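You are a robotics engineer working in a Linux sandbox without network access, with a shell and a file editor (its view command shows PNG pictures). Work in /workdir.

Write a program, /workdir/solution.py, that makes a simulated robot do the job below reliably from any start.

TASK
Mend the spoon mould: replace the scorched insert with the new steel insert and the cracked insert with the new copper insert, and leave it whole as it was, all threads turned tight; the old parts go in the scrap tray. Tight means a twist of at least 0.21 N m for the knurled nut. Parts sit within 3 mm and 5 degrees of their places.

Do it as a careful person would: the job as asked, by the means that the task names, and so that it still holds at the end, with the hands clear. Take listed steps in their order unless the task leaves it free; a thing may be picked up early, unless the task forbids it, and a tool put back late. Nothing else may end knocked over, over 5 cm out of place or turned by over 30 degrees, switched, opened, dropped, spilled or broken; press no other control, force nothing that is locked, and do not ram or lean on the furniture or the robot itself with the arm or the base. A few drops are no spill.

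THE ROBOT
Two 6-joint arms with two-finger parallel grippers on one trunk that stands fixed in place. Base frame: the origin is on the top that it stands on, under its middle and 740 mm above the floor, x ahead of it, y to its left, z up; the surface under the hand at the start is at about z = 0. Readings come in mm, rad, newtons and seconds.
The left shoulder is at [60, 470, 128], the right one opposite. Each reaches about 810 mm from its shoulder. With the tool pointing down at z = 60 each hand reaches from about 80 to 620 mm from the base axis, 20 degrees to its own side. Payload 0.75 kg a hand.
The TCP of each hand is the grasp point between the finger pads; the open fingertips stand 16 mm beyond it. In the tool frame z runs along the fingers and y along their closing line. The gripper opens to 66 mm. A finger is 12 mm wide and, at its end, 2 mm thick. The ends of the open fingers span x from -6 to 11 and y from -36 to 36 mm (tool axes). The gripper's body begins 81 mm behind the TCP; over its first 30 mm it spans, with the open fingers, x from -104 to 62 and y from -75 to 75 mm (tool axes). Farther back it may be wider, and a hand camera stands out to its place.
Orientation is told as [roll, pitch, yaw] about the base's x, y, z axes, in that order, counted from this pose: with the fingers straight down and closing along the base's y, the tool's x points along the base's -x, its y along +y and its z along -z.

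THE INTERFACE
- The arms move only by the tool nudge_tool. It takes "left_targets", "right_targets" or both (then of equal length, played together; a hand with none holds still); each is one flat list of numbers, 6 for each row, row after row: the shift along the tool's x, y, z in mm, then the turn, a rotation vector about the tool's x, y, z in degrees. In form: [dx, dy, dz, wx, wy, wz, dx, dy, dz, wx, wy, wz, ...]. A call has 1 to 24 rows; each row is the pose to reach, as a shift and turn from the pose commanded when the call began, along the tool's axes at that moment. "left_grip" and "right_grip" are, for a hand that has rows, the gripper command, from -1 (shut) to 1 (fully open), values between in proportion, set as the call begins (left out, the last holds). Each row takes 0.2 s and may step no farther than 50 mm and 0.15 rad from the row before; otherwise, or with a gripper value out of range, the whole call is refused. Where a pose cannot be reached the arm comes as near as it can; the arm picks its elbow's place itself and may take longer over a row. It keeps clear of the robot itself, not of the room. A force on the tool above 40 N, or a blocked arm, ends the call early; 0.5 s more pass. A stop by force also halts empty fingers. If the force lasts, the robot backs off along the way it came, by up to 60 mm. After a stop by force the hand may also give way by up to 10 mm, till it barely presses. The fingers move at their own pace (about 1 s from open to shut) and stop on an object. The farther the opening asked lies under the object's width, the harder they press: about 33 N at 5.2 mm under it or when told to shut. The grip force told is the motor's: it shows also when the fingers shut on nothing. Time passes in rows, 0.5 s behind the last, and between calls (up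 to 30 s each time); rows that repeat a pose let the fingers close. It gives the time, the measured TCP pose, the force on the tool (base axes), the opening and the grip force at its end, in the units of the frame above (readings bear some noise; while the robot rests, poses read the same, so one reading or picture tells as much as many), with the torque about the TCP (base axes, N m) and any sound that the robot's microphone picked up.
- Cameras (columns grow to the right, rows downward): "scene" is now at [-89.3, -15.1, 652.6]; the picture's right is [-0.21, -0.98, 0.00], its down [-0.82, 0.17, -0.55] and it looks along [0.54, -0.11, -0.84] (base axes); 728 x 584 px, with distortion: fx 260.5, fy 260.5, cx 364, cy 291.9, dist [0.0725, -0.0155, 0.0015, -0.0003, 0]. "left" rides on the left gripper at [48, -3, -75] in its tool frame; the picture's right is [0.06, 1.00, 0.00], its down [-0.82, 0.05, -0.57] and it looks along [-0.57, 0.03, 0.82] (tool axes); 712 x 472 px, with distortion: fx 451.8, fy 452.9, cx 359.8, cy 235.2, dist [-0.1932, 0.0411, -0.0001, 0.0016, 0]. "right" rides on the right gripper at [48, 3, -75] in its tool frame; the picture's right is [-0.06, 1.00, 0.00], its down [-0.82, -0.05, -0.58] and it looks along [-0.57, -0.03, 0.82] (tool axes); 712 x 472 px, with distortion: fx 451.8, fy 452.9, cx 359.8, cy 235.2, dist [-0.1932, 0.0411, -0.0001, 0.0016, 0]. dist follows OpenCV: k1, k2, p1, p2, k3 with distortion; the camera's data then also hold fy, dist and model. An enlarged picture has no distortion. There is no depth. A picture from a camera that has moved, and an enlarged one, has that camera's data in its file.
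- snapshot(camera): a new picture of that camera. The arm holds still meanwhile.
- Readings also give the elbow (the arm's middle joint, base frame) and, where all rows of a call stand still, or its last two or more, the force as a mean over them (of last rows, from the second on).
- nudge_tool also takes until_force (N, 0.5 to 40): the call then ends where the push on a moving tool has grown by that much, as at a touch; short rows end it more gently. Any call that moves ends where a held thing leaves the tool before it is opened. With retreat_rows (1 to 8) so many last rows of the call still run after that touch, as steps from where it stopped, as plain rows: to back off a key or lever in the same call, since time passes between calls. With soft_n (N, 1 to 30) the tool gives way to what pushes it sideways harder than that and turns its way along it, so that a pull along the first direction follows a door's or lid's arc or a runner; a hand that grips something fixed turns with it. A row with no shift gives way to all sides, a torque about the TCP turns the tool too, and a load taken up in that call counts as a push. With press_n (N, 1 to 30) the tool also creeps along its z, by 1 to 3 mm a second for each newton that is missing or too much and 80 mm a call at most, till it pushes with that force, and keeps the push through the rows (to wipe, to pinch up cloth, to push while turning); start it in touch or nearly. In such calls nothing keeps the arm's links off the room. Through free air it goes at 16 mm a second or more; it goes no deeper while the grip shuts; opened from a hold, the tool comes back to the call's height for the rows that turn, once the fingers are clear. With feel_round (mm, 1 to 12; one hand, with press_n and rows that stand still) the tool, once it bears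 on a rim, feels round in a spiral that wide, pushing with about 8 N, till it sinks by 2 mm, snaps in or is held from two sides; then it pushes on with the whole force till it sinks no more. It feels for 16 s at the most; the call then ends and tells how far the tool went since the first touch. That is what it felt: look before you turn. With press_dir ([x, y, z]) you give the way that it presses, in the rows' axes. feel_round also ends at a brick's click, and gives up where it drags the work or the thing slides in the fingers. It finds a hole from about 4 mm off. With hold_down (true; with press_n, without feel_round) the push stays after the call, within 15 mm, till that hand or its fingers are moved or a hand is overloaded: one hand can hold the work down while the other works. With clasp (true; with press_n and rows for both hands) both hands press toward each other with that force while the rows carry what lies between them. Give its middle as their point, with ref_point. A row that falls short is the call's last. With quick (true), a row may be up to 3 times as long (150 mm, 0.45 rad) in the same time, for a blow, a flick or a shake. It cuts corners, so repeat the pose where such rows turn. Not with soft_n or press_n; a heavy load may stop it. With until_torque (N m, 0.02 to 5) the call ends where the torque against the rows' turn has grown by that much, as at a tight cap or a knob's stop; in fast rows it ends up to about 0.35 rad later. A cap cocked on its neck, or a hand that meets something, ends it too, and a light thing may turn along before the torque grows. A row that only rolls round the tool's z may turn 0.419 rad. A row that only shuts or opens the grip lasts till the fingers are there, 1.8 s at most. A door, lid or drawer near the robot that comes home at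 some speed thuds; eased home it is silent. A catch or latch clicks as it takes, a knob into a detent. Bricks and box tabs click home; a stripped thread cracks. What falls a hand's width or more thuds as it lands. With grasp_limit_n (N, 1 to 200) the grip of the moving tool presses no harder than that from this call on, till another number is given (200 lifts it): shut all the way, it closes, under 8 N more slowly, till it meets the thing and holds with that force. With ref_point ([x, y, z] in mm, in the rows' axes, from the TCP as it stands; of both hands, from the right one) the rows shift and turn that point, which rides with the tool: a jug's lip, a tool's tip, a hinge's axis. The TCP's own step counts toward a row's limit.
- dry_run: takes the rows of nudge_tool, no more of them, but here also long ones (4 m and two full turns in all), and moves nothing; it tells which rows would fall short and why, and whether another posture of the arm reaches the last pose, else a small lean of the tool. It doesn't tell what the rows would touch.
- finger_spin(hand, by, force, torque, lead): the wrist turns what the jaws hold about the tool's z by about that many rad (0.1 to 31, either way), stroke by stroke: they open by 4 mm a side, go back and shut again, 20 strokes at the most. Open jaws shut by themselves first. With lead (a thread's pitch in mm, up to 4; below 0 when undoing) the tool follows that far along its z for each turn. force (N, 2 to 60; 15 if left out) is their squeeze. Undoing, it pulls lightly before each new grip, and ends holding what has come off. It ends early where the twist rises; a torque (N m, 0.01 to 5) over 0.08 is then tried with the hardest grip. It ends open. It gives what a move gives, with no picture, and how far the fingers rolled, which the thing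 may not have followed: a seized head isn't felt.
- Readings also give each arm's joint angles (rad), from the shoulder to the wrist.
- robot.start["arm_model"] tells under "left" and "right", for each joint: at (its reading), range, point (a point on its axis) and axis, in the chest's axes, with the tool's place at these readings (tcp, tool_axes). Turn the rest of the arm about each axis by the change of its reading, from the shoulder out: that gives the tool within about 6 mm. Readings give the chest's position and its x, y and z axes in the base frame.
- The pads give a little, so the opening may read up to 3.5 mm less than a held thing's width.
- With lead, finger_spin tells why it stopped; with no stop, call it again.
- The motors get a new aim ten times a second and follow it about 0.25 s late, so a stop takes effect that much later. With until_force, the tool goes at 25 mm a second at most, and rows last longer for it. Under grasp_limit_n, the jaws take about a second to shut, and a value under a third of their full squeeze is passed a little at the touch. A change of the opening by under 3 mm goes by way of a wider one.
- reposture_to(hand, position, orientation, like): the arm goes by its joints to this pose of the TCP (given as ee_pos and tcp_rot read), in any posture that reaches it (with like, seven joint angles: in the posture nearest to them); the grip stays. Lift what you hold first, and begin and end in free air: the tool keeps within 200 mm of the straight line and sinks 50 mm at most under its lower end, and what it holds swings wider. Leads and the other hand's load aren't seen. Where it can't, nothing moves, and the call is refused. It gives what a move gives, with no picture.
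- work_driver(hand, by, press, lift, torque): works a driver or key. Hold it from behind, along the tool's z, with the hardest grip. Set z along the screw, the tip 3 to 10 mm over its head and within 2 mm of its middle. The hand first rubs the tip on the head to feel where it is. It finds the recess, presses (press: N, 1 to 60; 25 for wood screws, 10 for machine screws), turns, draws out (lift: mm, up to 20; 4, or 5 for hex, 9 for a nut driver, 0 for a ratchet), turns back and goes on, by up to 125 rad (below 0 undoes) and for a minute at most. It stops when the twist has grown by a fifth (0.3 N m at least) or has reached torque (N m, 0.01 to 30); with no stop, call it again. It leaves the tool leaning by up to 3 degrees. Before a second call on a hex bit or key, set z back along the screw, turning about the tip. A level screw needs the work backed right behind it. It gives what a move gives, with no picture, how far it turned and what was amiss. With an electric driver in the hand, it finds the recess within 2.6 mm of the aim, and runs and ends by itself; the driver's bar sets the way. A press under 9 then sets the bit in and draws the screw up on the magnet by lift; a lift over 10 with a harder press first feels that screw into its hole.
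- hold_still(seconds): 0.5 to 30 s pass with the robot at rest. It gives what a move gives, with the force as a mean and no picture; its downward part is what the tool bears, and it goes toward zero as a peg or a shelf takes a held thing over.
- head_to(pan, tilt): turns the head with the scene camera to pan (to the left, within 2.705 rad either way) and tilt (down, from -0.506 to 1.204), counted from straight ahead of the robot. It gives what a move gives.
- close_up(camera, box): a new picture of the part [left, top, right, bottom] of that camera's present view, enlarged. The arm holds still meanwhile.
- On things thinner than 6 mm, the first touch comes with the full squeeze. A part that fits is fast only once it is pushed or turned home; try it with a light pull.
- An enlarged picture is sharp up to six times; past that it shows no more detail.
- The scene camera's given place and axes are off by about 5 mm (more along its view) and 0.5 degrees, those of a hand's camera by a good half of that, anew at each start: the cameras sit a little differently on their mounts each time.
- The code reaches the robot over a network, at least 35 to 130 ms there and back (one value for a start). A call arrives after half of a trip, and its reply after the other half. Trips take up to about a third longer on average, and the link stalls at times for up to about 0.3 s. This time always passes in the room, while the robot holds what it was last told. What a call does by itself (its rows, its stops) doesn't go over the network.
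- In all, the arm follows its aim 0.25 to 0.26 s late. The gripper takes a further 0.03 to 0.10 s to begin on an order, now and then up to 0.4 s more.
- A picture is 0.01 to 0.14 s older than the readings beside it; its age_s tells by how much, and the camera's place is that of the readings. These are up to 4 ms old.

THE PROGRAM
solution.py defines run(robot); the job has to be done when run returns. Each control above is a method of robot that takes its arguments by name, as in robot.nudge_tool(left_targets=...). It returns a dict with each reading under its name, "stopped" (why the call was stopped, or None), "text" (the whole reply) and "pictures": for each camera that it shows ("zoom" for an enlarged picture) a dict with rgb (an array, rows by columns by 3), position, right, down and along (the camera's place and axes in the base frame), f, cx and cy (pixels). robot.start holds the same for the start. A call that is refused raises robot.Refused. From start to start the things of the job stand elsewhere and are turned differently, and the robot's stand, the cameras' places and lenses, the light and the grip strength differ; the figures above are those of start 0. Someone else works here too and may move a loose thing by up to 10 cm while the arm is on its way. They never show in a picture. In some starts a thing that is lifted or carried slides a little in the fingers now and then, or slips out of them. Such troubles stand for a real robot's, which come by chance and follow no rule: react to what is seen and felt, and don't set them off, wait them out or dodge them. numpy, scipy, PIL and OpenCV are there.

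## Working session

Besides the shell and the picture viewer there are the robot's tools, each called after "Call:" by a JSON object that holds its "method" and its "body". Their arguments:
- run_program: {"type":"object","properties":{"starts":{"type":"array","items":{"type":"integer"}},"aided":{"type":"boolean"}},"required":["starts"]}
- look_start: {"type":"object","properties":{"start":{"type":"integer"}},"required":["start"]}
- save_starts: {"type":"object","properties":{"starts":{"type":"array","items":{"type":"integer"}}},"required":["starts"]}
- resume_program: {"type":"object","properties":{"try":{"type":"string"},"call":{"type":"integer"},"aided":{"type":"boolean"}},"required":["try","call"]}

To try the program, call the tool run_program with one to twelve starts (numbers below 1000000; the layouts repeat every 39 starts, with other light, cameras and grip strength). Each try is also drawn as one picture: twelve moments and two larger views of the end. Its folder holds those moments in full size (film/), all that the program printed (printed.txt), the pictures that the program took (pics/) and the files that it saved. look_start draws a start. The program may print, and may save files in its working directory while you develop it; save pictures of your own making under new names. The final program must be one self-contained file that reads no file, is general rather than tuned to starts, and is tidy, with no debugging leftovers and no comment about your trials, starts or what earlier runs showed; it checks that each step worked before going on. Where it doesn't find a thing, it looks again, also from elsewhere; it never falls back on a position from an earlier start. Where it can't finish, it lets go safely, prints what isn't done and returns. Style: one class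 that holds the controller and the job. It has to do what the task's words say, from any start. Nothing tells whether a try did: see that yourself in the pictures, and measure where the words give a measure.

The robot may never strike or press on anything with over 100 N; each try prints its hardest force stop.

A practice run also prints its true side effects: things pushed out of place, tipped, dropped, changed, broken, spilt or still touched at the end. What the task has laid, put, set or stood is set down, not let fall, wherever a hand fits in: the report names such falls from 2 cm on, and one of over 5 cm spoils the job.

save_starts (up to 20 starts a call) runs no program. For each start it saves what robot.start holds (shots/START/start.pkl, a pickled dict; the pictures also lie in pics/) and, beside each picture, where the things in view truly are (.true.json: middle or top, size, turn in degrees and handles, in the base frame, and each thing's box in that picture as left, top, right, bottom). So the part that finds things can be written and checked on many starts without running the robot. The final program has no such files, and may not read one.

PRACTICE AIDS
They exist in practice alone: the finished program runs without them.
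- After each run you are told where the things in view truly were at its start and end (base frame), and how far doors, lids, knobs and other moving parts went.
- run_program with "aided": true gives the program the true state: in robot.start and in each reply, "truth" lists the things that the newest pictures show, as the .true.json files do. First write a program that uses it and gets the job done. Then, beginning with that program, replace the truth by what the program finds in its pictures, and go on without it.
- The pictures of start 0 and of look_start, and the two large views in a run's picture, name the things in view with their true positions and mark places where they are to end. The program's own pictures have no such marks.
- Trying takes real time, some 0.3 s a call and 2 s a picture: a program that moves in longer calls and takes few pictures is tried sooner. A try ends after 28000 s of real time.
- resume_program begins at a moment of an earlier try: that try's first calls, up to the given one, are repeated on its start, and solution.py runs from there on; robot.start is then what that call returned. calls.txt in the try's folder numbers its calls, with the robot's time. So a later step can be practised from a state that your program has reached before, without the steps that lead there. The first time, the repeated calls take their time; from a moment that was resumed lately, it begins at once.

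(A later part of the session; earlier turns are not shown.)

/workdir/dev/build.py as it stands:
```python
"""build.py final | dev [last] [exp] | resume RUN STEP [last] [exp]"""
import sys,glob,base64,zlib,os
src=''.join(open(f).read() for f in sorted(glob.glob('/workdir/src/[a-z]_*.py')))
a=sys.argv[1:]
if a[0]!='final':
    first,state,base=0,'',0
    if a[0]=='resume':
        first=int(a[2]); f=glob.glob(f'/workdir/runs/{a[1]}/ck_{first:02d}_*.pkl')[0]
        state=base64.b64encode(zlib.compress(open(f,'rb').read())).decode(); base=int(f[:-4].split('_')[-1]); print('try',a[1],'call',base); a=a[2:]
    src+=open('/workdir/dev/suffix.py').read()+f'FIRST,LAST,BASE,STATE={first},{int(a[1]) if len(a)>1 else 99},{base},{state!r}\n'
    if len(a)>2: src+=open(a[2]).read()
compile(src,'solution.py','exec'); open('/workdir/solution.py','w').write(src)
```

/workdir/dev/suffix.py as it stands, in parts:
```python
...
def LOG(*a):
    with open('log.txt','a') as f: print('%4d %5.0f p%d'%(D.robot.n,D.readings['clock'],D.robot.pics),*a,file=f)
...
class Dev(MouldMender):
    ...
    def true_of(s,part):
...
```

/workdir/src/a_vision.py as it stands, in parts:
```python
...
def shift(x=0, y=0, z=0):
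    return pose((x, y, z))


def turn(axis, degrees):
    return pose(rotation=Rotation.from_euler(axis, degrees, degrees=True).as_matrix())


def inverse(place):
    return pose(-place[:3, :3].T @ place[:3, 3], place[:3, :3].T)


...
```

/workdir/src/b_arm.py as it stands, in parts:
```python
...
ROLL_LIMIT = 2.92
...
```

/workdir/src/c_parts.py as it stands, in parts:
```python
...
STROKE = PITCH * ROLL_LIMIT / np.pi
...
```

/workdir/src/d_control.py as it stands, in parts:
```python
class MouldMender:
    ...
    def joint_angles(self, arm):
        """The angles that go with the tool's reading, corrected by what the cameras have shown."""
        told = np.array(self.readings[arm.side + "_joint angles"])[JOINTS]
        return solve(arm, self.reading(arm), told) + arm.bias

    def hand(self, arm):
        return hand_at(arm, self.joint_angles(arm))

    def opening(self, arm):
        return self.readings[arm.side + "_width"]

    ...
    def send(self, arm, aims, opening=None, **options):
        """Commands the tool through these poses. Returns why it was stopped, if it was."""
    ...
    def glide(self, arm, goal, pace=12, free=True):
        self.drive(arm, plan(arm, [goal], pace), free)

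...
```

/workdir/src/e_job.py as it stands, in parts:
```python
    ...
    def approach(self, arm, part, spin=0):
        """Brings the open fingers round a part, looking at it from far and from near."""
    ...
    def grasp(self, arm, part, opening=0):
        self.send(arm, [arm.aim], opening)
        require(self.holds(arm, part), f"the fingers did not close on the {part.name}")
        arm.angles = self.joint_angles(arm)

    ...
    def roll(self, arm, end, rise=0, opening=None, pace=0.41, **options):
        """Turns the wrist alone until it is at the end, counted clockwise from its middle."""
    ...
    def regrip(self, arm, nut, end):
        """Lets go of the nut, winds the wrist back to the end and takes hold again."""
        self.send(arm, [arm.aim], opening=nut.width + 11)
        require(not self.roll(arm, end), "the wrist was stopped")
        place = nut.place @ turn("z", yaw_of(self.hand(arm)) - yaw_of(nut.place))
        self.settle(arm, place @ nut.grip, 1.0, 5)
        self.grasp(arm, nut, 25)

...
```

Call:
{"method": "resume_program", "body": {"try": "016_start6", "call": 592, "aided": true}}

```text
start 6: the program ran to its end; ended at 902 s after 152 calls; force stops 0; side effects: none; picture: runs/019_start6/film.png
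truly, at the start (base frame, mm): mould bolster middle [267.0, -149.0, 45.0], turned -90.0 degrees; steel insert middle [295.0, 53.0, 17.0], turned 159.0 degrees; copper insert middle [344.0, 149.0, 17.0], turned 114.0 degrees; retainer frame middle [267.0, -149.0, 43.0], turned -90.0 degrees; sprue plate middle [267.0, -149.0, 63.0], turned -90.0 degrees; knurled nut middle [267.0, -47.0, 75.0], turned -90.0 degrees; knurled nut middle [268.0, -251.0, 75.0], turned -90.0 degrees; mould scrap top [306.0, -376.0, 10.0], turned -89.0 degrees; scrap tray middle [306.0, -376.0, 21.0], turned -89.0 degrees; red spoon case middle [367.0, 350.0, 10.0], turned 178.0 degrees; mould leaflet middle [550.0, -245.0, 133.0], turned -82.0 degrees; yellow spoon case middle [488.0, 310.0, 10.0], turned -174.0 degrees; green spoon case middle [627.0, 410.0, 10.0], turned 172.0 degrees; blue t-shirt middle [331.0, -700.0, 22.0], its own corners (two of the hem, then the upper outer ends) [[491.0, -810.0, 40.0], [221.0, -801.0, 34.0], [174.0, -678.0, 20.0], [469.0, -654.0, 36.0]], the middle of its top edge [297.0, -576.0, 44.0], 23% lying open; laundry basket middle [335.0, -700.0, 25.0], turned -90.0 degrees; service board middle [303.0, -141.0, 3.0], turned -89.0 degrees
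truly, at the end (base frame, mm): mould bolster middle [268.0, -146.0, 45.0], turned -90.0 degrees; retainer frame middle [268.0, -146.0, 45.0], turned -90.0 degrees; sprue plate middle [268.0, -146.0, 65.0], turned -90.0 degrees; knurled nut middle [268.0, -44.0, 75.0], turned 11.0 degrees; knurled nut middle [358.0, -249.0, 15.0], turned 0.0 degrees; scorched insert middle [274.0, -375.0, 21.0], turned -89.0 degrees; cracked insert middle [339.0, -373.0, 21.0], turned -90.0 degrees; mould scrap top [307.0, -374.0, 10.0], turned -89.0 degrees; service board middle [303.0, -140.0, 3.0], turned -89.0 degrees; red spoon case middle [367.0, 350.0, 10.0], turned 178.0 degrees; yellow spoon case middle [488.0, 310.0, 10.0], turned -174.0 degrees; mould leaflet middle [550.0, -245.0, 133.0], turned -82.0 degrees; scrap tray middle [307.0, -374.0, 21.0], turned -89.0 degrees; green spoon case middle [627.0, 410.0, 10.0], turned 172.0 degrees
calls 152 clock 902.0 real 318
```

```bash
cd /workdir; cut -c1-170 runs/019_start6/log.txt | grep -v settle | sed -n '6,200p' | sed 's/TRUE//g'
```

```text
   7   736 p2  roll -2.92 q -2.913 w 39.8 0.1 z 91.2 T -0.03 
  11   743 p2  roll 2.92 q 2.918 w 27.2 12.3 z 94.6 T 0.08 
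  12   743 p3  [-102.    0.   67.] yaw -126 tilt 0 plate  [  0.   1.  45.] yaw 0 tilt 0
  14   748 p3  roll -2.92 q -2.913 w 40.2 0.0 z 95.3 T -0.02 
  17   754 p3  roll 2.92 q 2.914 w 27.2 11.7 z 90.7 T 0.07 
  18   754 p4  [-102.    0.   66.] yaw -83 tilt 0 plate  [  0.   1.  45.] yaw 0 tilt 0
  20   758 p4  roll -2.92 q -2.912 w 40.2 0.1 z 89.8 T 0.0 
  24   765 p4  roll 2.92 q 2.915 w 29.0 21.8 z 92.3 T 0.06 
  25   765 p5  [-102.    0.   65.] yaw -56 tilt 0 plate  [  0.   1.  45.] yaw 0 tilt 0
  27   770 p5  roll -2.92 q -2.906 w 40.0 0.1 z 94.6 T -0.03 
  30   777 p5  roll 2.92 q 2.916 w 27.5 14.9 z 89.2 T 0.04 
  31   777 p6  [-102.   -1.   64.] yaw -30 tilt 0 plate  [  0.   0.  45.] yaw 0 tilt 0
  33   782 p6  roll -2.92 q -2.911 w 39.5 0.0 z 87.2 T -0.04 
  35   786 p6  roll 2.92 q 2.913 w 27.2 12.8 z 86.2 T 0.05 
  36   786 p7  [-102.   -1.   63.] yaw 7 tilt 0 plate  [  0.   0.  45.] yaw 0 tilt 0
  38   791 p7  roll -2.92 q -2.903 w 40.2 0.0 z 84.7 T 0.0 
  42   796 p7 step 0 q -137.0 -0.01 28.8 32.4 [-0.2, -0.2, -6.3] 
  43   797 p7 step 1 q -107.1 -0.01 28.8 32.2 [3.2, 5.2, -2.0] 
  45   798 p8 step 2 q -77.0 -0.09 28.8 33.0 [1.1, 1.6, -4.8]  [-102.   -1.   62.] yaw -83 tilt 0 plate  [  0.   0.  45.] yaw 0 tilt 0
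  46   799 p8 step 3 q -47.1 0.04 28.8 32.2 [-0.5, 0.0, -6.3] 
  47   800 p8 step 4 q -17.0 0.08 28.8 32.3 [6.3, 12.6, -0.8] 
  49   802 p9 step 5 q 12.9 0.07 28.8 32.5 [3.7, 7.2, -2.0]  [-102.   -1.   62.] yaw -172 tilt 0 plate  [  0.   0.  45.] yaw 0 tilt 0
  50   803 p9 step 6 q 43.0 0.0 28.8 32.1 [-0.4, -2.8, -7.7] 
  51   804 p9 step 7 q 72.8 0.03 28.8 32.0 [2.2, 3.2, -4.9] 
  53   805 p10 step 8 q 103.0 0.03 28.8 32.4 [0.0, 0.7, -8.3]  [-102.   -1.   62.] yaw 98 tilt 0 plate  [  0.   0.  45.] yaw 0 tilt 0
  54   806 p10 step 9 q 133.1 0.01 28.8 31.9 [0.8, 0.9, -7.9] 
  55   808 p10 step 10 q 162.5 0.07 28.8 32.0 [1.4, 3.1, -6.6] 
  57   812 p10  roll -2.92 q -2.898 w 39.8 0.1 z 90.6 T -0.01 
  61   817 p10 step 0 q -156.0 0.0 28.0 32.2 [-2.3, -4.6, 3.5] 
  62   818 p10 step 1 q -146.0 0.01 28.0 32.5 [-4.1, -5.3, 4.7] 
  64   819 p11 step 2 q -136.0 0.06 28.0 32.1 [0.3, -1.9, 7.4]  [-102.   -1.   61.] yaw 8 tilt 0 plate  [  0.   0.  45.] yaw 0 tilt 0
  65   820 p11 step 3 q -126.0 0.01 28.0 32.8 [-1.4, -3.6, 4.8] 
  66   822 p11 step 4 q -115.7 0.02 28.0 32.2 [-1.5, -3.5, 5.0] 
  68   823 p12 step 5 q -106.0 0.06 28.0 31.7 [-0.8, 0.8, 7.4]  [-102.   -1.   61.] yaw -22 tilt 0 plate  [  0.   0.  45.] yaw 0 tilt 0
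  69   824 p12 step 6 q -95.7 0.06 28.0 32.0 [-5.0, -9.1, 2.2] 
  70   825 p12 step 7 q -86.0 0.04 28.0 31.9 [-3.1, -7.4, 5.2] 
  72   826 p13 step 8 q -75.7 0.02 28.0 32.3 [-4.1, -6.1, 3.5]  [-102.   -1.   61.] yaw -53 tilt 0 plate  [  0.   0.  45.] yaw 0 tilt 0
  73   828 p13 step 9 q -65.8 0.09 28.0 32.7 [3.4, 2.0, 10.8] 
  74   829 p13 step 10 q -55.7 0.12 28.0 31.6 [-1.0, -0.6, 6.5] 
  76   830 p14 step 11 q -45.9 0.11 28.0 31.6 [-0.1, -0.4, 8.2]  [-102.   -1.   61.] yaw -83 tilt 0 plate  [  0.   0.  45.] yaw 0 tilt 0
  77   831 p14 step 12 q -36.0 0.08 27.8 31.7 [1.7, 1.4, 9.9] 
  78   832 p14 step 13 q -26.0 0.11 27.8 31.2 [0.0, 0.3, 9.4] 
  80   834 p15 step 14 q -16.0 0.1 27.8 31.4 [0.8, 0.9, 8.9]  [-102.   -1.   61.] yaw -113 tilt 0 plate  [  0.   1.  45.] yaw 0 tilt 0
  81   835 p15 step 15 q -6.0 0.18 27.8 31.6 [0.9, 0.3, 9.9] 
  82   836 p15 step 16 q 3.6 0.16 27.8 31.4 [-0.4, -0.8, 8.9] 
  84   837 p16 step 17 q 13.5 0.11 27.8 30.9 [-5.8, -10.1, 1.7]  [-102.    0.   61.] yaw -143 tilt 0 plate  [  0.   1.  45.] yaw 0 tilt 0
  85   838 p16 step 18 q 23.5 0.12 27.8 30.8 [-7.0, -12.5, 1.0] 
  86   840 p16 step 19 q 33.6 0.16 27.8 31.1 [-5.4, -8.0, 2.6] 
  88   841 p17 step 20 q 43.6 0.13 27.8 31.3 [-6.0, -10.4, 0.6]  [-102.    0.   61.] yaw -174 tilt 0 plate  [  0.   1.  45.] yaw 0 tilt 0
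  89   842 p17 step 21 q 53.7 0.19 27.8 30.6 [-2.0, -3.5, 4.5] 
  90   843 p17 step 22 q 63.3 0.24 27.8 31.3 [-3.8, -5.7, 2.0] 
  92   844 p18 step 23 q 73.1 0.31 27.8 30.5 [-2.0, -3.1, 4.6]  [-102.    0.   61.] yaw 157 tilt 0 plate  [  0.   1.  44.] yaw 0 tilt 1
  93   846 p18 step 24 q 82.8 0.36 27.8 31.4 [-2.5, -3.2, 3.8] 
  94   847 p18 step 25 q 92.2 0.49 27.8 30.6 [-4.5, -5.2, 0.9] 
  96   848 p19 step 26 q 102.3 0.64 28.0 31.4 [0.7, 3.3, 5.3]  [-102.    0.   61.] yaw 132 tilt 0 plate  [  0.   1.  44.] yaw 0 tilt 1
  97   849 p19 step 27 q 112.0 0.67 27.8 31.8 [-5.2, -7.2, 0.1] 
  98   850 p19 step 28 q 121.0 0.81 27.8 31.5 [-1.1, 2.5, 0.6] 
 100   851 p20 step 29 q 132.6 0.44 26.2 25.8 [1.3, 8.7, 1.0]  [-102.    0.   60.] yaw 121 tilt 0 plate  [  0.   1.  44.] yaw 0 tilt 1
 101   853 p20 step 30 q 141.6 0.7 26.0 32.5 [3.9, 13.7, 0.5] 
 102   854 p20 step 31 q 150.3 0.97 25.5 30.8 [2.0, 8.7, -0.4] 
 104   855 p21 step 32 q 161.4 0.73 25.8 31.9 [2.4, 8.3, -0.3]  [-102.    0.   60.] yaw 105 tilt 0 plate  [-1.  0. 44.] yaw 0 tilt 1
 106   860 p21  roll -2.92 q -2.861 w 39.8 0.0 z 83.6 T -0.03 
 110   863 p21 step 0 q -158.6 0.09 27.0 30.0 [5.7, 9.1, 1.1] 
 111   864 p21 step 1 q -153.8 0.32 26.8 28.3 [0.6, 2.0, -1.3] 
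 113   866 p22 step 2 q -149.1 0.63 27.2 30.7 [1.3, 1.3, -3.2]  [-102.    0.   60.] yaw 105 tilt 0 plate  [-1.  0. 44.] yaw 0 tilt 1
 114   867 p22 step 3 q -143.2 0.73 28.0 32.6 [2.4, 4.3, -3.0] 
 115   868 p22 step 4 q -136.6 0.64 28.5 33.1 [7.4, 10.6, -0.1] 
 117   869 p23 step 5 q -129.9 0.33 28.2 33.2 [5.4, 8.1, -1.7]  [-102.    0.   60.] yaw 104 tilt 0 plate  [-1.  0. 44.] yaw 0 tilt 1
 118   870 p23 step 6 q -123.7 0.26 27.8 31.9 [6.8, 8.2, -0.5] 
 119   872 p23 step 7 q -117.9 0.33 27.0 29.2 [3.0, 0.4, -8.7] 
 121   873 p24 step 8 q -111.5 0.23 26.8 28.8 [5.6, 5.5, -3.4]  [-102.   -1.   60.] yaw 103 tilt 0 plate  [-1.  0. 44.] yaw 0 tilt 1
 122   874 p24 step 9 q -105.4 0.31 26.8 28.8 [9.1, 10.3, -2.1] 
 123   875 p24 step 10 q -100.2 0.51 27.0 29.0 [9.1, 11.2, 0.2] 
 125   876 p25 step 11 q -94.6 0.53 26.8 28.3 [5.5, 3.6, -0.1]  [-102.    0.   60.] yaw 103 tilt 0 plate  [-1.  1. 44.] yaw 0 tilt 1
 126   878 p25 step 12 q -89.6 0.81 27.0 29.5 [6.1, 4.3, 0.3] 
 127   879 p25 step 13 q -81.2 0.23 26.0 26.4 [6.7, 4.4, -0.1] 
 129   880 p26 step 14 q -75.8 0.4 25.5 31.1 [7.2, 1.4, 0.1]  [-102.    0.   60.] yaw 102 tilt 0 plate  [-1.  1. 44.] yaw 0 tilt 1
 130   882 p26 step 15 q -70.5 0.49 25.2 30.0 [4.1, -3.5, 0.3] 
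 131   883 p26 step 16 q -66.1 0.94 25.0 29.6 [7.2, -0.1, -0.1] 
 133   885 p27 step 17 q -56.8 0.19 22.2 27.7 [-1.1, -14.2, 0.8]  [-102.    0.   60.] yaw 101 tilt 0 plate  [  0.   1.  44.] yaw 0 tilt 1
 134   886 p27 step 18 q -51.6 0.34 20.0 26.0 [2.6, -9.7, 6.6] 
 135   887 p27 step 19 q -45.8 0.43 18.0 33.0 [-0.8, -15.0, 6.2] 
 137   888 p28 step 20 q -39.8 0.29 16.2 32.6 [-3.5, -21.8, 2.3]  [-102.    0.   60.] yaw 101 tilt 0 plate  [-1.  0. 44.] yaw 0 tilt 1
 138   890 p28 step 21 q -32.9 0.17 0.0 25.8 [-3.4, -22.4, 5.3] 
 139   891 p28 step 22 q -26.6 0.14 0.0 26.0 [-4.7, -25.0, 4.7] 
 141   892 p29 step 23 q -21.4 0.18 0.0 25.3 [-7.1, -27.1, 4.6]  [-102.    0.   60.] yaw 101 tilt 0 plate  [-1.  0. 44.] yaw 0 tilt 1
 142   892 p29 STOPPED stopped in row 2 (right hand): the held thing left the tool; the commanded pose is now the measured one
 142   893 p29 step 24 q -20.6 -0.03 0.0 26.0 [-3.2, -4.8, -2.0] 
 143   894 p29 step 25 q -15.3 0.05 0.0 26.0 [-0.9, -3.6, 1.4] 
 145   895 p30 step 26 q -9.3 0.15 0.0 25.5 [-0.5, 0.5, 5.1]  [-102.    0.   60.] yaw 101 tilt 0 plate  [-1.  0. 44.] yaw 0 tilt 1
 146   896 p30 step 27 q -3.2 0.11 0.0 25.6 [0.9, 3.2, 8.6] 
 147   898 p30 step 28 q 2.6 0.11 0.0 25.2 [0.4, 3.0, 8.0] 
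 149   899 p31 step 29 q 8.6 0.09 0.0 26.1 [-3.3, -4.2, 4.0]  [-102.    0.   60.] yaw 101 tilt 0 plate  [-1.  0. 44.] yaw 0 tilt 1
 152   902 p32  sight right ['0.88'] fix [-0.8 -1.9  0.1] [-0.3  0.1 -0.1]
 152   902 p32  observe left nut 0.91 [-102.    -0.4   61.2] [  -0.    -0.1 -175.7]  [-102.    0.   60.] yaw 101 tilt 0
```

```bash
cd /workdir; cat > dev/ex.py <<'E'
def EXPERIMENT(s):
    arm=s.right; nut=s.nuts[0]
    def truth(nut):
        s.robot.snapshot(camera='right'); return s.true_of(nut)
    def steps(n,d,every,stop=9):
        for i in range(n):
            s.send(arm,[arm.aim@turn('z',d*j/2) for j in (1,2)])
            T=s.readings['right_ft_torque'][2]
            LOG('step',i,'q %.1f'%np.degrees(s.joint_angles(arm)[5]),T,s.opening(arm),truth(nut) if i%every==every-1 else '')
            if T>stop: break
        arm.angles=s.joint_angles(arm)
    s.approach(arm,nut)
    s.regrip(arm,nut,1.5); s.grasp(arm,nut)
    steps(8,1.5,4,0.5)
    steps(12,-2,3)
    steps(20,-6,4)
    steps(40,6,4,0.55)
    s.send(arm,[arm.aim],43)
    s.glide(arm,s.hand(arm)@shift(z=-50),pace=8,free=False)
E
python dev/build.py resume 016_start6 2 99 dev/ex.py
```

```text
try 016_start6 call 24
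```

Call:
{"method": "resume_program", "body": {"try": "016_start6", "call": 24, "aided": true}}

```text
start 6: the program ran to its end; ended at 130 s after 116 calls; force stops 0; side effects: none; picture: runs/020_start6/film.png
truly, at the start (base frame, mm): mould bolster middle [267.0, -149.0, 45.0], turned -90.0 degrees; steel insert middle [295.0, 53.0, 17.0], turned 159.0 degrees; copper insert middle [344.0, 149.0, 17.0], turned 114.0 degrees; retainer frame middle [267.0, -149.0, 43.0], turned -90.0 degrees; sprue plate middle [267.0, -149.0, 63.0], turned -90.0 degrees; knurled nut middle [267.0, -47.0, 75.0], turned -90.0 degrees; knurled nut middle [268.0, -251.0, 75.0], turned -90.0 degrees; mould scrap top [306.0, -376.0, 10.0], turned -89.0 degrees; scrap tray middle [306.0, -376.0, 21.0], turned -89.0 degrees; red spoon case middle [367.0, 350.0, 10.0], turned 178.0 degrees; mould leaflet middle [550.0, -245.0, 133.0], turned -82.0 degrees; yellow spoon case middle [488.0, 310.0, 10.0], turned -174.0 degrees; green spoon case middle [627.0, 410.0, 10.0], turned 172.0 degrees; blue t-shirt middle [331.0, -700.0, 22.0], its own corners (two of the hem, then the upper outer ends) [[491.0, -810.0, 40.0], [221.0, -801.0, 34.0], [174.0, -678.0, 20.0], [469.0, -654.0, 36.0]], the middle of its top edge [297.0, -576.0, 44.0], 23% lying open; laundry basket middle [335.0, -700.0, 25.0], turned -90.0 degrees; service board middle [303.0, -141.0, 3.0], turned -89.0 degrees
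truly, at the end (base frame, mm): mould bolster middle [267.0, -149.0, 45.0], turned -90.0 degrees; steel insert middle [295.0, 53.0, 17.0], turned 159.0 degrees; copper insert middle [344.0, 149.0, 17.0], turned 114.0 degrees; retainer frame middle [267.0, -149.0, 43.0], turned -90.0 degrees; sprue plate middle [267.0, -149.0, 63.0], turned -90.0 degrees; knurled nut middle [267.0, -47.0, 75.0], turned -158.0 degrees; knurled nut middle [268.0, -251.0, 75.0], turned -90.0 degrees; mould scrap top [306.0, -376.0, 10.0], turned -89.0 degrees; service board middle [303.0, -141.0, 3.0], turned -89.0 degrees; red spoon case middle [367.0, 350.0, 10.0], turned 178.0 degrees; yellow spoon case middle [488.0, 310.0, 10.0], turned -174.0 degrees; mould leaflet middle [550.0, -245.0, 133.0], turned -82.0 degrees; scrap tray middle [306.0, -376.0, 21.0], turned -89.0 degrees; green spoon case middle [627.0, 410.0, 10.0], turned 172.0 degrees
calls 116 clock 129.5 real 257
```

```bash
cd /workdir; grep step runs/020_start6/log.txt | cut -d' ' -f1- | sed 's/.*step [0-9]* //; s/TRUE//; s/tilt 0//' | paste -sd'|' | fold -w 4000
```

```text
q 87.1 0.15 26.8 |q 88.7 0.16 26.8 |q 89.9 0.15 26.8 |q 91.4 0.24 26.8  [-102.    0.   61.] yaw -5 |q 93.1 0.23 26.8 |q 94.5 0.26 26.8 |q 96.0 0.24 26.8 |q 97.4 0.24 26.8  [-102.    0.   61.] yaw -11 |q 97.6 -0.15 26.8 |q 95.6 -0.15 26.8 |q 93.4 -0.23 26.8  [-102.    0.   61.] yaw -7 |q 91.5 -0.16 26.8 |q 89.5 -0.13 26.8 |q 87.5 -0.15 26.8  [-102.    0.   61.] yaw -1 |q 85.2 -0.16 26.8 |q 83.2 -0.12 26.8 |q 81.2 -0.13 26.8  [-102.    0.   61.] yaw 5 |q 79.3 -0.17 26.8 |q 77.4 -0.13 26.8 |q 75.4 -0.12 26.8  [-102.    0.   61.] yaw 11 |q 69.2 -0.15 26.8 |q 63.2 -0.12 26.8 |q 57.4 -0.14 26.8 |q 51.0 -0.06 26.8  [-102.    0.   61.] yaw 36 |q 45.2 -0.09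 26.8 |q 39.2 -0.1 26.8 |q 33.3 -0.11 26.8 |q 27.0 -0.11 26.8  [-102.    0.   61.] yaw 59 |q 21.0 -0.05 26.8 |q 15.1 -0.05 26.8 |q 8.9 -0.02 26.8 |q 2.7 -0.04 26.8  [-102.    0.   61.] yaw 84 |q -2.9 -0.06 26.8 |q -8.8 -0.05 26.8 |q -15.1 -0.04 26.8 |q -20.8 -0.07 26.8  [-102.    0.   61.] yaw 107 |q -27.0 -0.03 26.8 |q -33.1 -0.08 26.8 |q -39.0 -0.05 26.8 |q -45.0 -0.02 26.8  [-102.    0.   61.] yaw 132 |q -39.7 0.12 26.8 |q -33.7 0.11 26.8 |q -27.7 0.03 26.8 |q -21.8 0.06 26.8  [-102.    0.   61.] yaw 108 |q -15.9 0.05 26.8 |q -9.9 0.1 26.8 |q -4.1 0.07 26.8 |q 2.3 0.06 26.8  [-102.    0.   61.] yaw 84 |q 8.3 0.09 26.8 |q 14.3 0.07 26.8 |q 19.9 0.07 26.8 |q 26.3 0.08 26.8  [-102.    0.   61.] yaw 60 |q 31.8 0.06 26.8 |q 37.9 0.08 26.8 |q 44.1 0.05 26.8 |q 49.9 0.08 26.8  [-102.    0.   61.] yaw 36 |q 56.0 0.08 26.8 |q 61.9 0.07 26.8 |q 67.9 0.09 26.8 |q 73.6 0.16 26.8  [-102.    0.   61.] yaw 12 |q 79.8 0.17 26.8 |q 85.9 0.21 26.8 |q 91.7 0.2 26.8 |q 97.4 0.19 26.8  [-102.    0.   61.] yaw -11 |q 103.6 0.22 26.8 |q 109.2 0.25 26.8 |q 115.6 0.28 26.8 |q 121.4 0.27 26.8  [-102.    0.   61.] yaw -35 |q 126.9 0.31 26.8 |q 132.9 0.35 26.8 |q 138.6 0.37 26.8 |q 144.5 0.45 26.8  [-102.    0.   61.] yaw -58 |q 150.6 0.48 26.8 |q 156.2 0.59 27.0 
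```

```bash
cd /workdir; cat > dev/ex.py <<'E'
def EXPERIMENT(s):
    arm=s.right; nut=s.nuts[0]
    def truth(nut):
        s.robot.snapshot(camera='right'); return s.true_of(nut)
    def steps(n,d,every,stop=9):
        for i in range(n):
            s.send(arm,[arm.aim@turn('z',d*j/2) for j in (1,2)])
            T=s.readings['right_ft_torque'][2]
            LOG('step',i,'q %.1f'%np.degrees(s.joint_angles(arm)[5]),T,s.opening(arm),truth(nut) if i%every==every-1 else '')
            if T>stop: break
        arm.angles=s.joint_angles(arm)
        return T>stop
    s.seat(nut)
    s.approach(arm,nut)
    seat=s.mould@nut.seat
    for i in range(5):
        s.regrip(arm,nut,-ROLL_LIMIT)
        st=s.roll(arm,ROLL_LIMIT,-STROKE,until_torque=0.12)
        height=(inverse(seat)@nut.place)[2,3]
        nut.place=seat@shift(z=max(height-STROKE,0))
        LOG(truth(nut))
    for k in range(3):
        s.regrip(arm,nut,-ROLL_LIMIT); s.grasp(arm,nut)
        if steps(*((11,30,3,0.3) if k==0 else (33,10,3,0.6))): break
        nut.place=seat
    s.send(arm,[arm.aim],43)
    s.glide(arm,s.hand(arm)@shift(z=-50),pace=8,free=False)
E
python dev/build.py resume 016_start6 6 99 dev/ex.py
```

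```text
try 016_start6 call 226
```

Call:
{"method": "resume_program", "body": {"try": "016_start6", "call": 225, "aided": true}}

```text
start 6: the program ran to its end; ended at 334 s after 2 calls; force stops 0; side effects: mould frame is still touched; picture: runs/021_start6/film.png
truly, at the start (base frame, mm): mould bolster middle [267.0, -149.0, 45.0], turned -90.0 degrees; steel insert middle [295.0, 53.0, 17.0], turned 159.0 degrees; copper insert middle [344.0, 149.0, 17.0], turned 114.0 degrees; retainer frame middle [267.0, -149.0, 43.0], turned -90.0 degrees; sprue plate middle [267.0, -149.0, 63.0], turned -90.0 degrees; knurled nut middle [267.0, -47.0, 75.0], turned -90.0 degrees; knurled nut middle [268.0, -251.0, 75.0], turned -90.0 degrees; mould scrap top [306.0, -376.0, 10.0], turned -89.0 degrees; scrap tray middle [306.0, -376.0, 21.0], turned -89.0 degrees; red spoon case middle [367.0, 350.0, 10.0], turned 178.0 degrees; mould leaflet middle [550.0, -245.0, 133.0], turned -82.0 degrees; yellow spoon case middle [488.0, 310.0, 10.0], turned -174.0 degrees; green spoon case middle [627.0, 410.0, 10.0], turned 172.0 degrees; blue t-shirt middle [331.0, -700.0, 22.0], its own corners (two of the hem, then the upper outer ends) [[491.0, -810.0, 40.0], [221.0, -801.0, 34.0], [174.0, -678.0, 20.0], [469.0, -654.0, 36.0]], the middle of its top edge [297.0, -576.0, 44.0], 23% lying open; laundry basket middle [335.0, -700.0, 25.0], turned -90.0 degrees; service board middle [303.0, -141.0, 3.0], turned -89.0 degrees
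truly, at the end (base frame, mm): mould bolster middle [267.0, -149.0, 45.0], turned -90.0 degrees; steel insert middle [295.0, 52.0, 17.0], turned 159.0 degrees; copper insert middle [344.0, 148.0, 17.0], turned 114.0 degrees; retainer frame middle [382.0, -47.0, 35.0], turned 16.0 degrees; sprue plate middle [138.0, -154.0, 13.0], turned -90.0 degrees; knurled nut middle [358.0, -51.0, 15.0], turned 39.0 degrees; knurled nut middle [358.0, -251.0, 15.0], turned 0.0 degrees; scorched insert middle [267.0, -106.0, 39.0], turned -90.0 degrees; cracked insert middle [267.0, -192.0, 39.0], turned -90.0 degrees; mould scrap top [306.0, -376.0, 10.0], turned -89.0 degrees; service board middle [303.0, -141.0, 3.0], turned -89.0 degrees; red spoon case middle [367.0, 350.0, 10.0], turned 178.0 degrees; mould leaflet middle [590.0, -242.0, 133.0], turned -92.0 degrees; yellow spoon case middle [488.0, 310.0, 10.0], turned -174.0 degrees; scrap tray middle [306.0, -376.0, 21.0], turned -89.0 degrees; green spoon case middle [627.0, 410.0, 10.0], turned 172.0 degrees
FAILED RuntimeError('the right arm did not get where it was sent')
calls 2 clock 334.0 real 454
```

```bash
cd /workdir; grep -E 'observe|p[0-9]+ TRUE' runs/021_start6/log.txt | cut -c1-150; grep step runs/021_start6/log.txt | cut -d' ' -f1- | sed 's/.*step [0-9]* //; s/TRUE//; s/tilt 0//' | paste -sd'|' | fold -w 4000
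```

```text
(no output)
```

Call:
{"method": "resume_program", "body": {"try": "016_start6", "call": 226, "aided": true}}

```text
start 6: the program ran to its end; ended at 503 s after 147 calls; force stops 0; side effects: none; picture: runs/022_start6/film.png
truly, at the start (base frame, mm): mould bolster middle [267.0, -149.0, 45.0], turned -90.0 degrees; steel insert middle [295.0, 53.0, 17.0], turned 159.0 degrees; copper insert middle [344.0, 149.0, 17.0], turned 114.0 degrees; retainer frame middle [267.0, -149.0, 43.0], turned -90.0 degrees; sprue plate middle [267.0, -149.0, 63.0], turned -90.0 degrees; knurled nut middle [267.0, -47.0, 75.0], turned -90.0 degrees; knurled nut middle [268.0, -251.0, 75.0], turned -90.0 degrees; mould scrap top [306.0, -376.0, 10.0], turned -89.0 degrees; scrap tray middle [306.0, -376.0, 21.0], turned -89.0 degrees; red spoon case middle [367.0, 350.0, 10.0], turned 178.0 degrees; mould leaflet middle [550.0, -245.0, 133.0], turned -82.0 degrees; yellow spoon case middle [488.0, 310.0, 10.0], turned -174.0 degrees; green spoon case middle [627.0, 410.0, 10.0], turned 172.0 degrees; blue t-shirt middle [331.0, -700.0, 22.0], its own corners (two of the hem, then the upper outer ends) [[491.0, -810.0, 40.0], [221.0, -801.0, 34.0], [174.0, -678.0, 20.0], [469.0, -654.0, 36.0]], the middle of its top edge [297.0, -576.0, 44.0], 23% lying open; laundry basket middle [335.0, -700.0, 25.0], turned -90.0 degrees; service board middle [303.0, -141.0, 3.0], turned -89.0 degrees
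truly, at the end (base frame, mm): mould bolster middle [267.0, -149.0, 45.0], turned -90.0 degrees; steel insert middle [295.0, 53.0, 17.0], turned 159.0 degrees; copper insert middle [344.0, 149.0, 17.0], turned 114.0 degrees; retainer frame middle [37.0, -214.0, 8.0], turned -91.0 degrees; sprue plate middle [138.0, -154.0, 13.0], turned -90.0 degrees; knurled nut middle [267.0, -47.0, 75.0], turned -5.0 degrees; knurled nut middle [358.0, -251.0, 15.0], turned 0.0 degrees; scorched insert middle [267.0, -106.0, 39.0], turned -90.0 degrees; cracked insert middle [267.0, -192.0, 39.0], turned -90.0 degrees; mould scrap top [306.0, -376.0, 10.0], turned -89.0 degrees; service board middle [303.0, -141.0, 3.0], turned -89.0 degrees; red spoon case middle [367.0, 350.0, 10.0], turned 178.0 degrees; yellow spoon case middle [488.0, 310.0, 10.0], turned -174.0 degrees; mould leaflet middle [550.0, -245.0, 133.0], turned -82.0 degrees; scrap tray middle [306.0, -376.0, 21.0], turned -89.0 degrees; green spoon case middle [627.0, 410.0, 10.0], turned 172.0 degrees
calls 147 clock 503.0 real 276
```

```bash
cd /workdir; grep -E 'observe|p[0-9]+ TRUE' runs/022_start6/log.txt | cut -c1-150; grep step runs/022_start6/log.txt | cut -d' ' -f1- | sed 's/.*step [0-9]* //; s/TRUE//; s/tilt 0//' | paste -sd'|' | fold -w 4000
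```

```text
   3   336 p1  observe left nut 0.88 [-95.3  91.8   0.8] [ -0.5   1.  104.5] TRUE [-98.  91.   0.] yaw 129 tilt 0
   5   338 p2  observe left nut 0.84 [-96.3  91.7   0.9] [   0.     1.4  104.5] TRUE [-98.  91.   0.] yaw 129 tilt 0
  41   379 p8  observe left nut 0.86 [-102.     0.1   69.5] [   0.     0.1 -175.7] TRUE [-102.   -1.   68.] yaw -152 tilt 0
  43   381 p9  observe left nut 0.85 [-102.     0.1   69.3] [   0.     0.2 -175.7] TRUE [-102.   -1.   68.] yaw -152 tilt 0
  45   383 p10  observe left nut 0.82 [-102.     0.1   69.2] [   0.     0.2 -175.7] TRUE [-102.   -1.   68.] yaw -152 tilt 0
  53   397 p11 TRUE [-102.   -1.   68.] yaw -126 tilt 0
  59   408 p12 TRUE [-102.   -1.   66.] yaw -99 tilt 0
  65   418 p13 TRUE [-102.   -1.   65.] yaw -75 tilt 0
  72   430 p14 TRUE [-102.    0.   64.] yaw -39 tilt 0
  81   443 p15 TRUE [-102.   -1.   63.] yaw -12 tilt 0
q -137.6 0.06 27.5 |q -107.5 0.07 27.2 |q -77.2 0.03 27.2  [-102.   -1.   63.] yaw -102 |q -47.6 0.03 27.2 |q -17.3 0.05 27.2 |q 12.4 0.05 27.0  [-102.   -1.   62.] yaw 167 |q 42.5 0.02 27.0 |q 72.5 -0.02 27.0 |q 102.4 0.04 27.0  [-102.   -1.   62.] yaw 77 |q 132.5 0.11 27.0 |q 162.4 0.02 27.0 |q -156.9 0.03 28.0 |q -146.9 0.05 28.0 |q -137.0 0.02 27.8  [-102.   -1.   62.] yaw -13 |q -126.8 0.08 27.8 |q -116.8 0.0 27.8 |q -107.0 0.06 27.8  [-102.   -1.   62.] yaw -43 |q -96.9 0.03 27.8 |q -86.9 0.03 27.8 |q -77.3 0.06 27.8  [-102.    0.   61.] yaw -72 |q -67.3 0.09 27.8 |q -56.9 0.07 27.8 |q -47.2 0.03 27.8  [-102.    0.   61.] yaw -102 |q -36.9 0.06 27.8 |q -27.0 0.03 27.5 |q -16.6 0.06 27.5  [-102.    0.   61.] yaw -132 |q -6.7 0.06 27.5 |q 3.1 0.07 27.5 |q 13.1 0.05 27.5  [-102.    0.   61.] yaw -161 |q 23.2 0.06 27.5 |q 33.2 0.05 27.5 |q 43.3 0.1 27.5  [-102.    0.   61.] yaw 169 |q 53.3 0.04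 27.5 |q 63.3 0.04 27.5 |q 73.1 0.06 27.5  [-102.    0.   61.] yaw 140 |q 83.2 -0.01 27.5 |q 93.1 0.01 27.5 |q 102.9 0.13 27.5  [-102.    0.   61.] yaw 110 |q 112.3 0.23 27.5 |q 122.2 0.26 27.0 |q 131.9 0.4 26.8  [-102.    0.   61.] yaw 88 |q 140.5 0.7 27.0 
```

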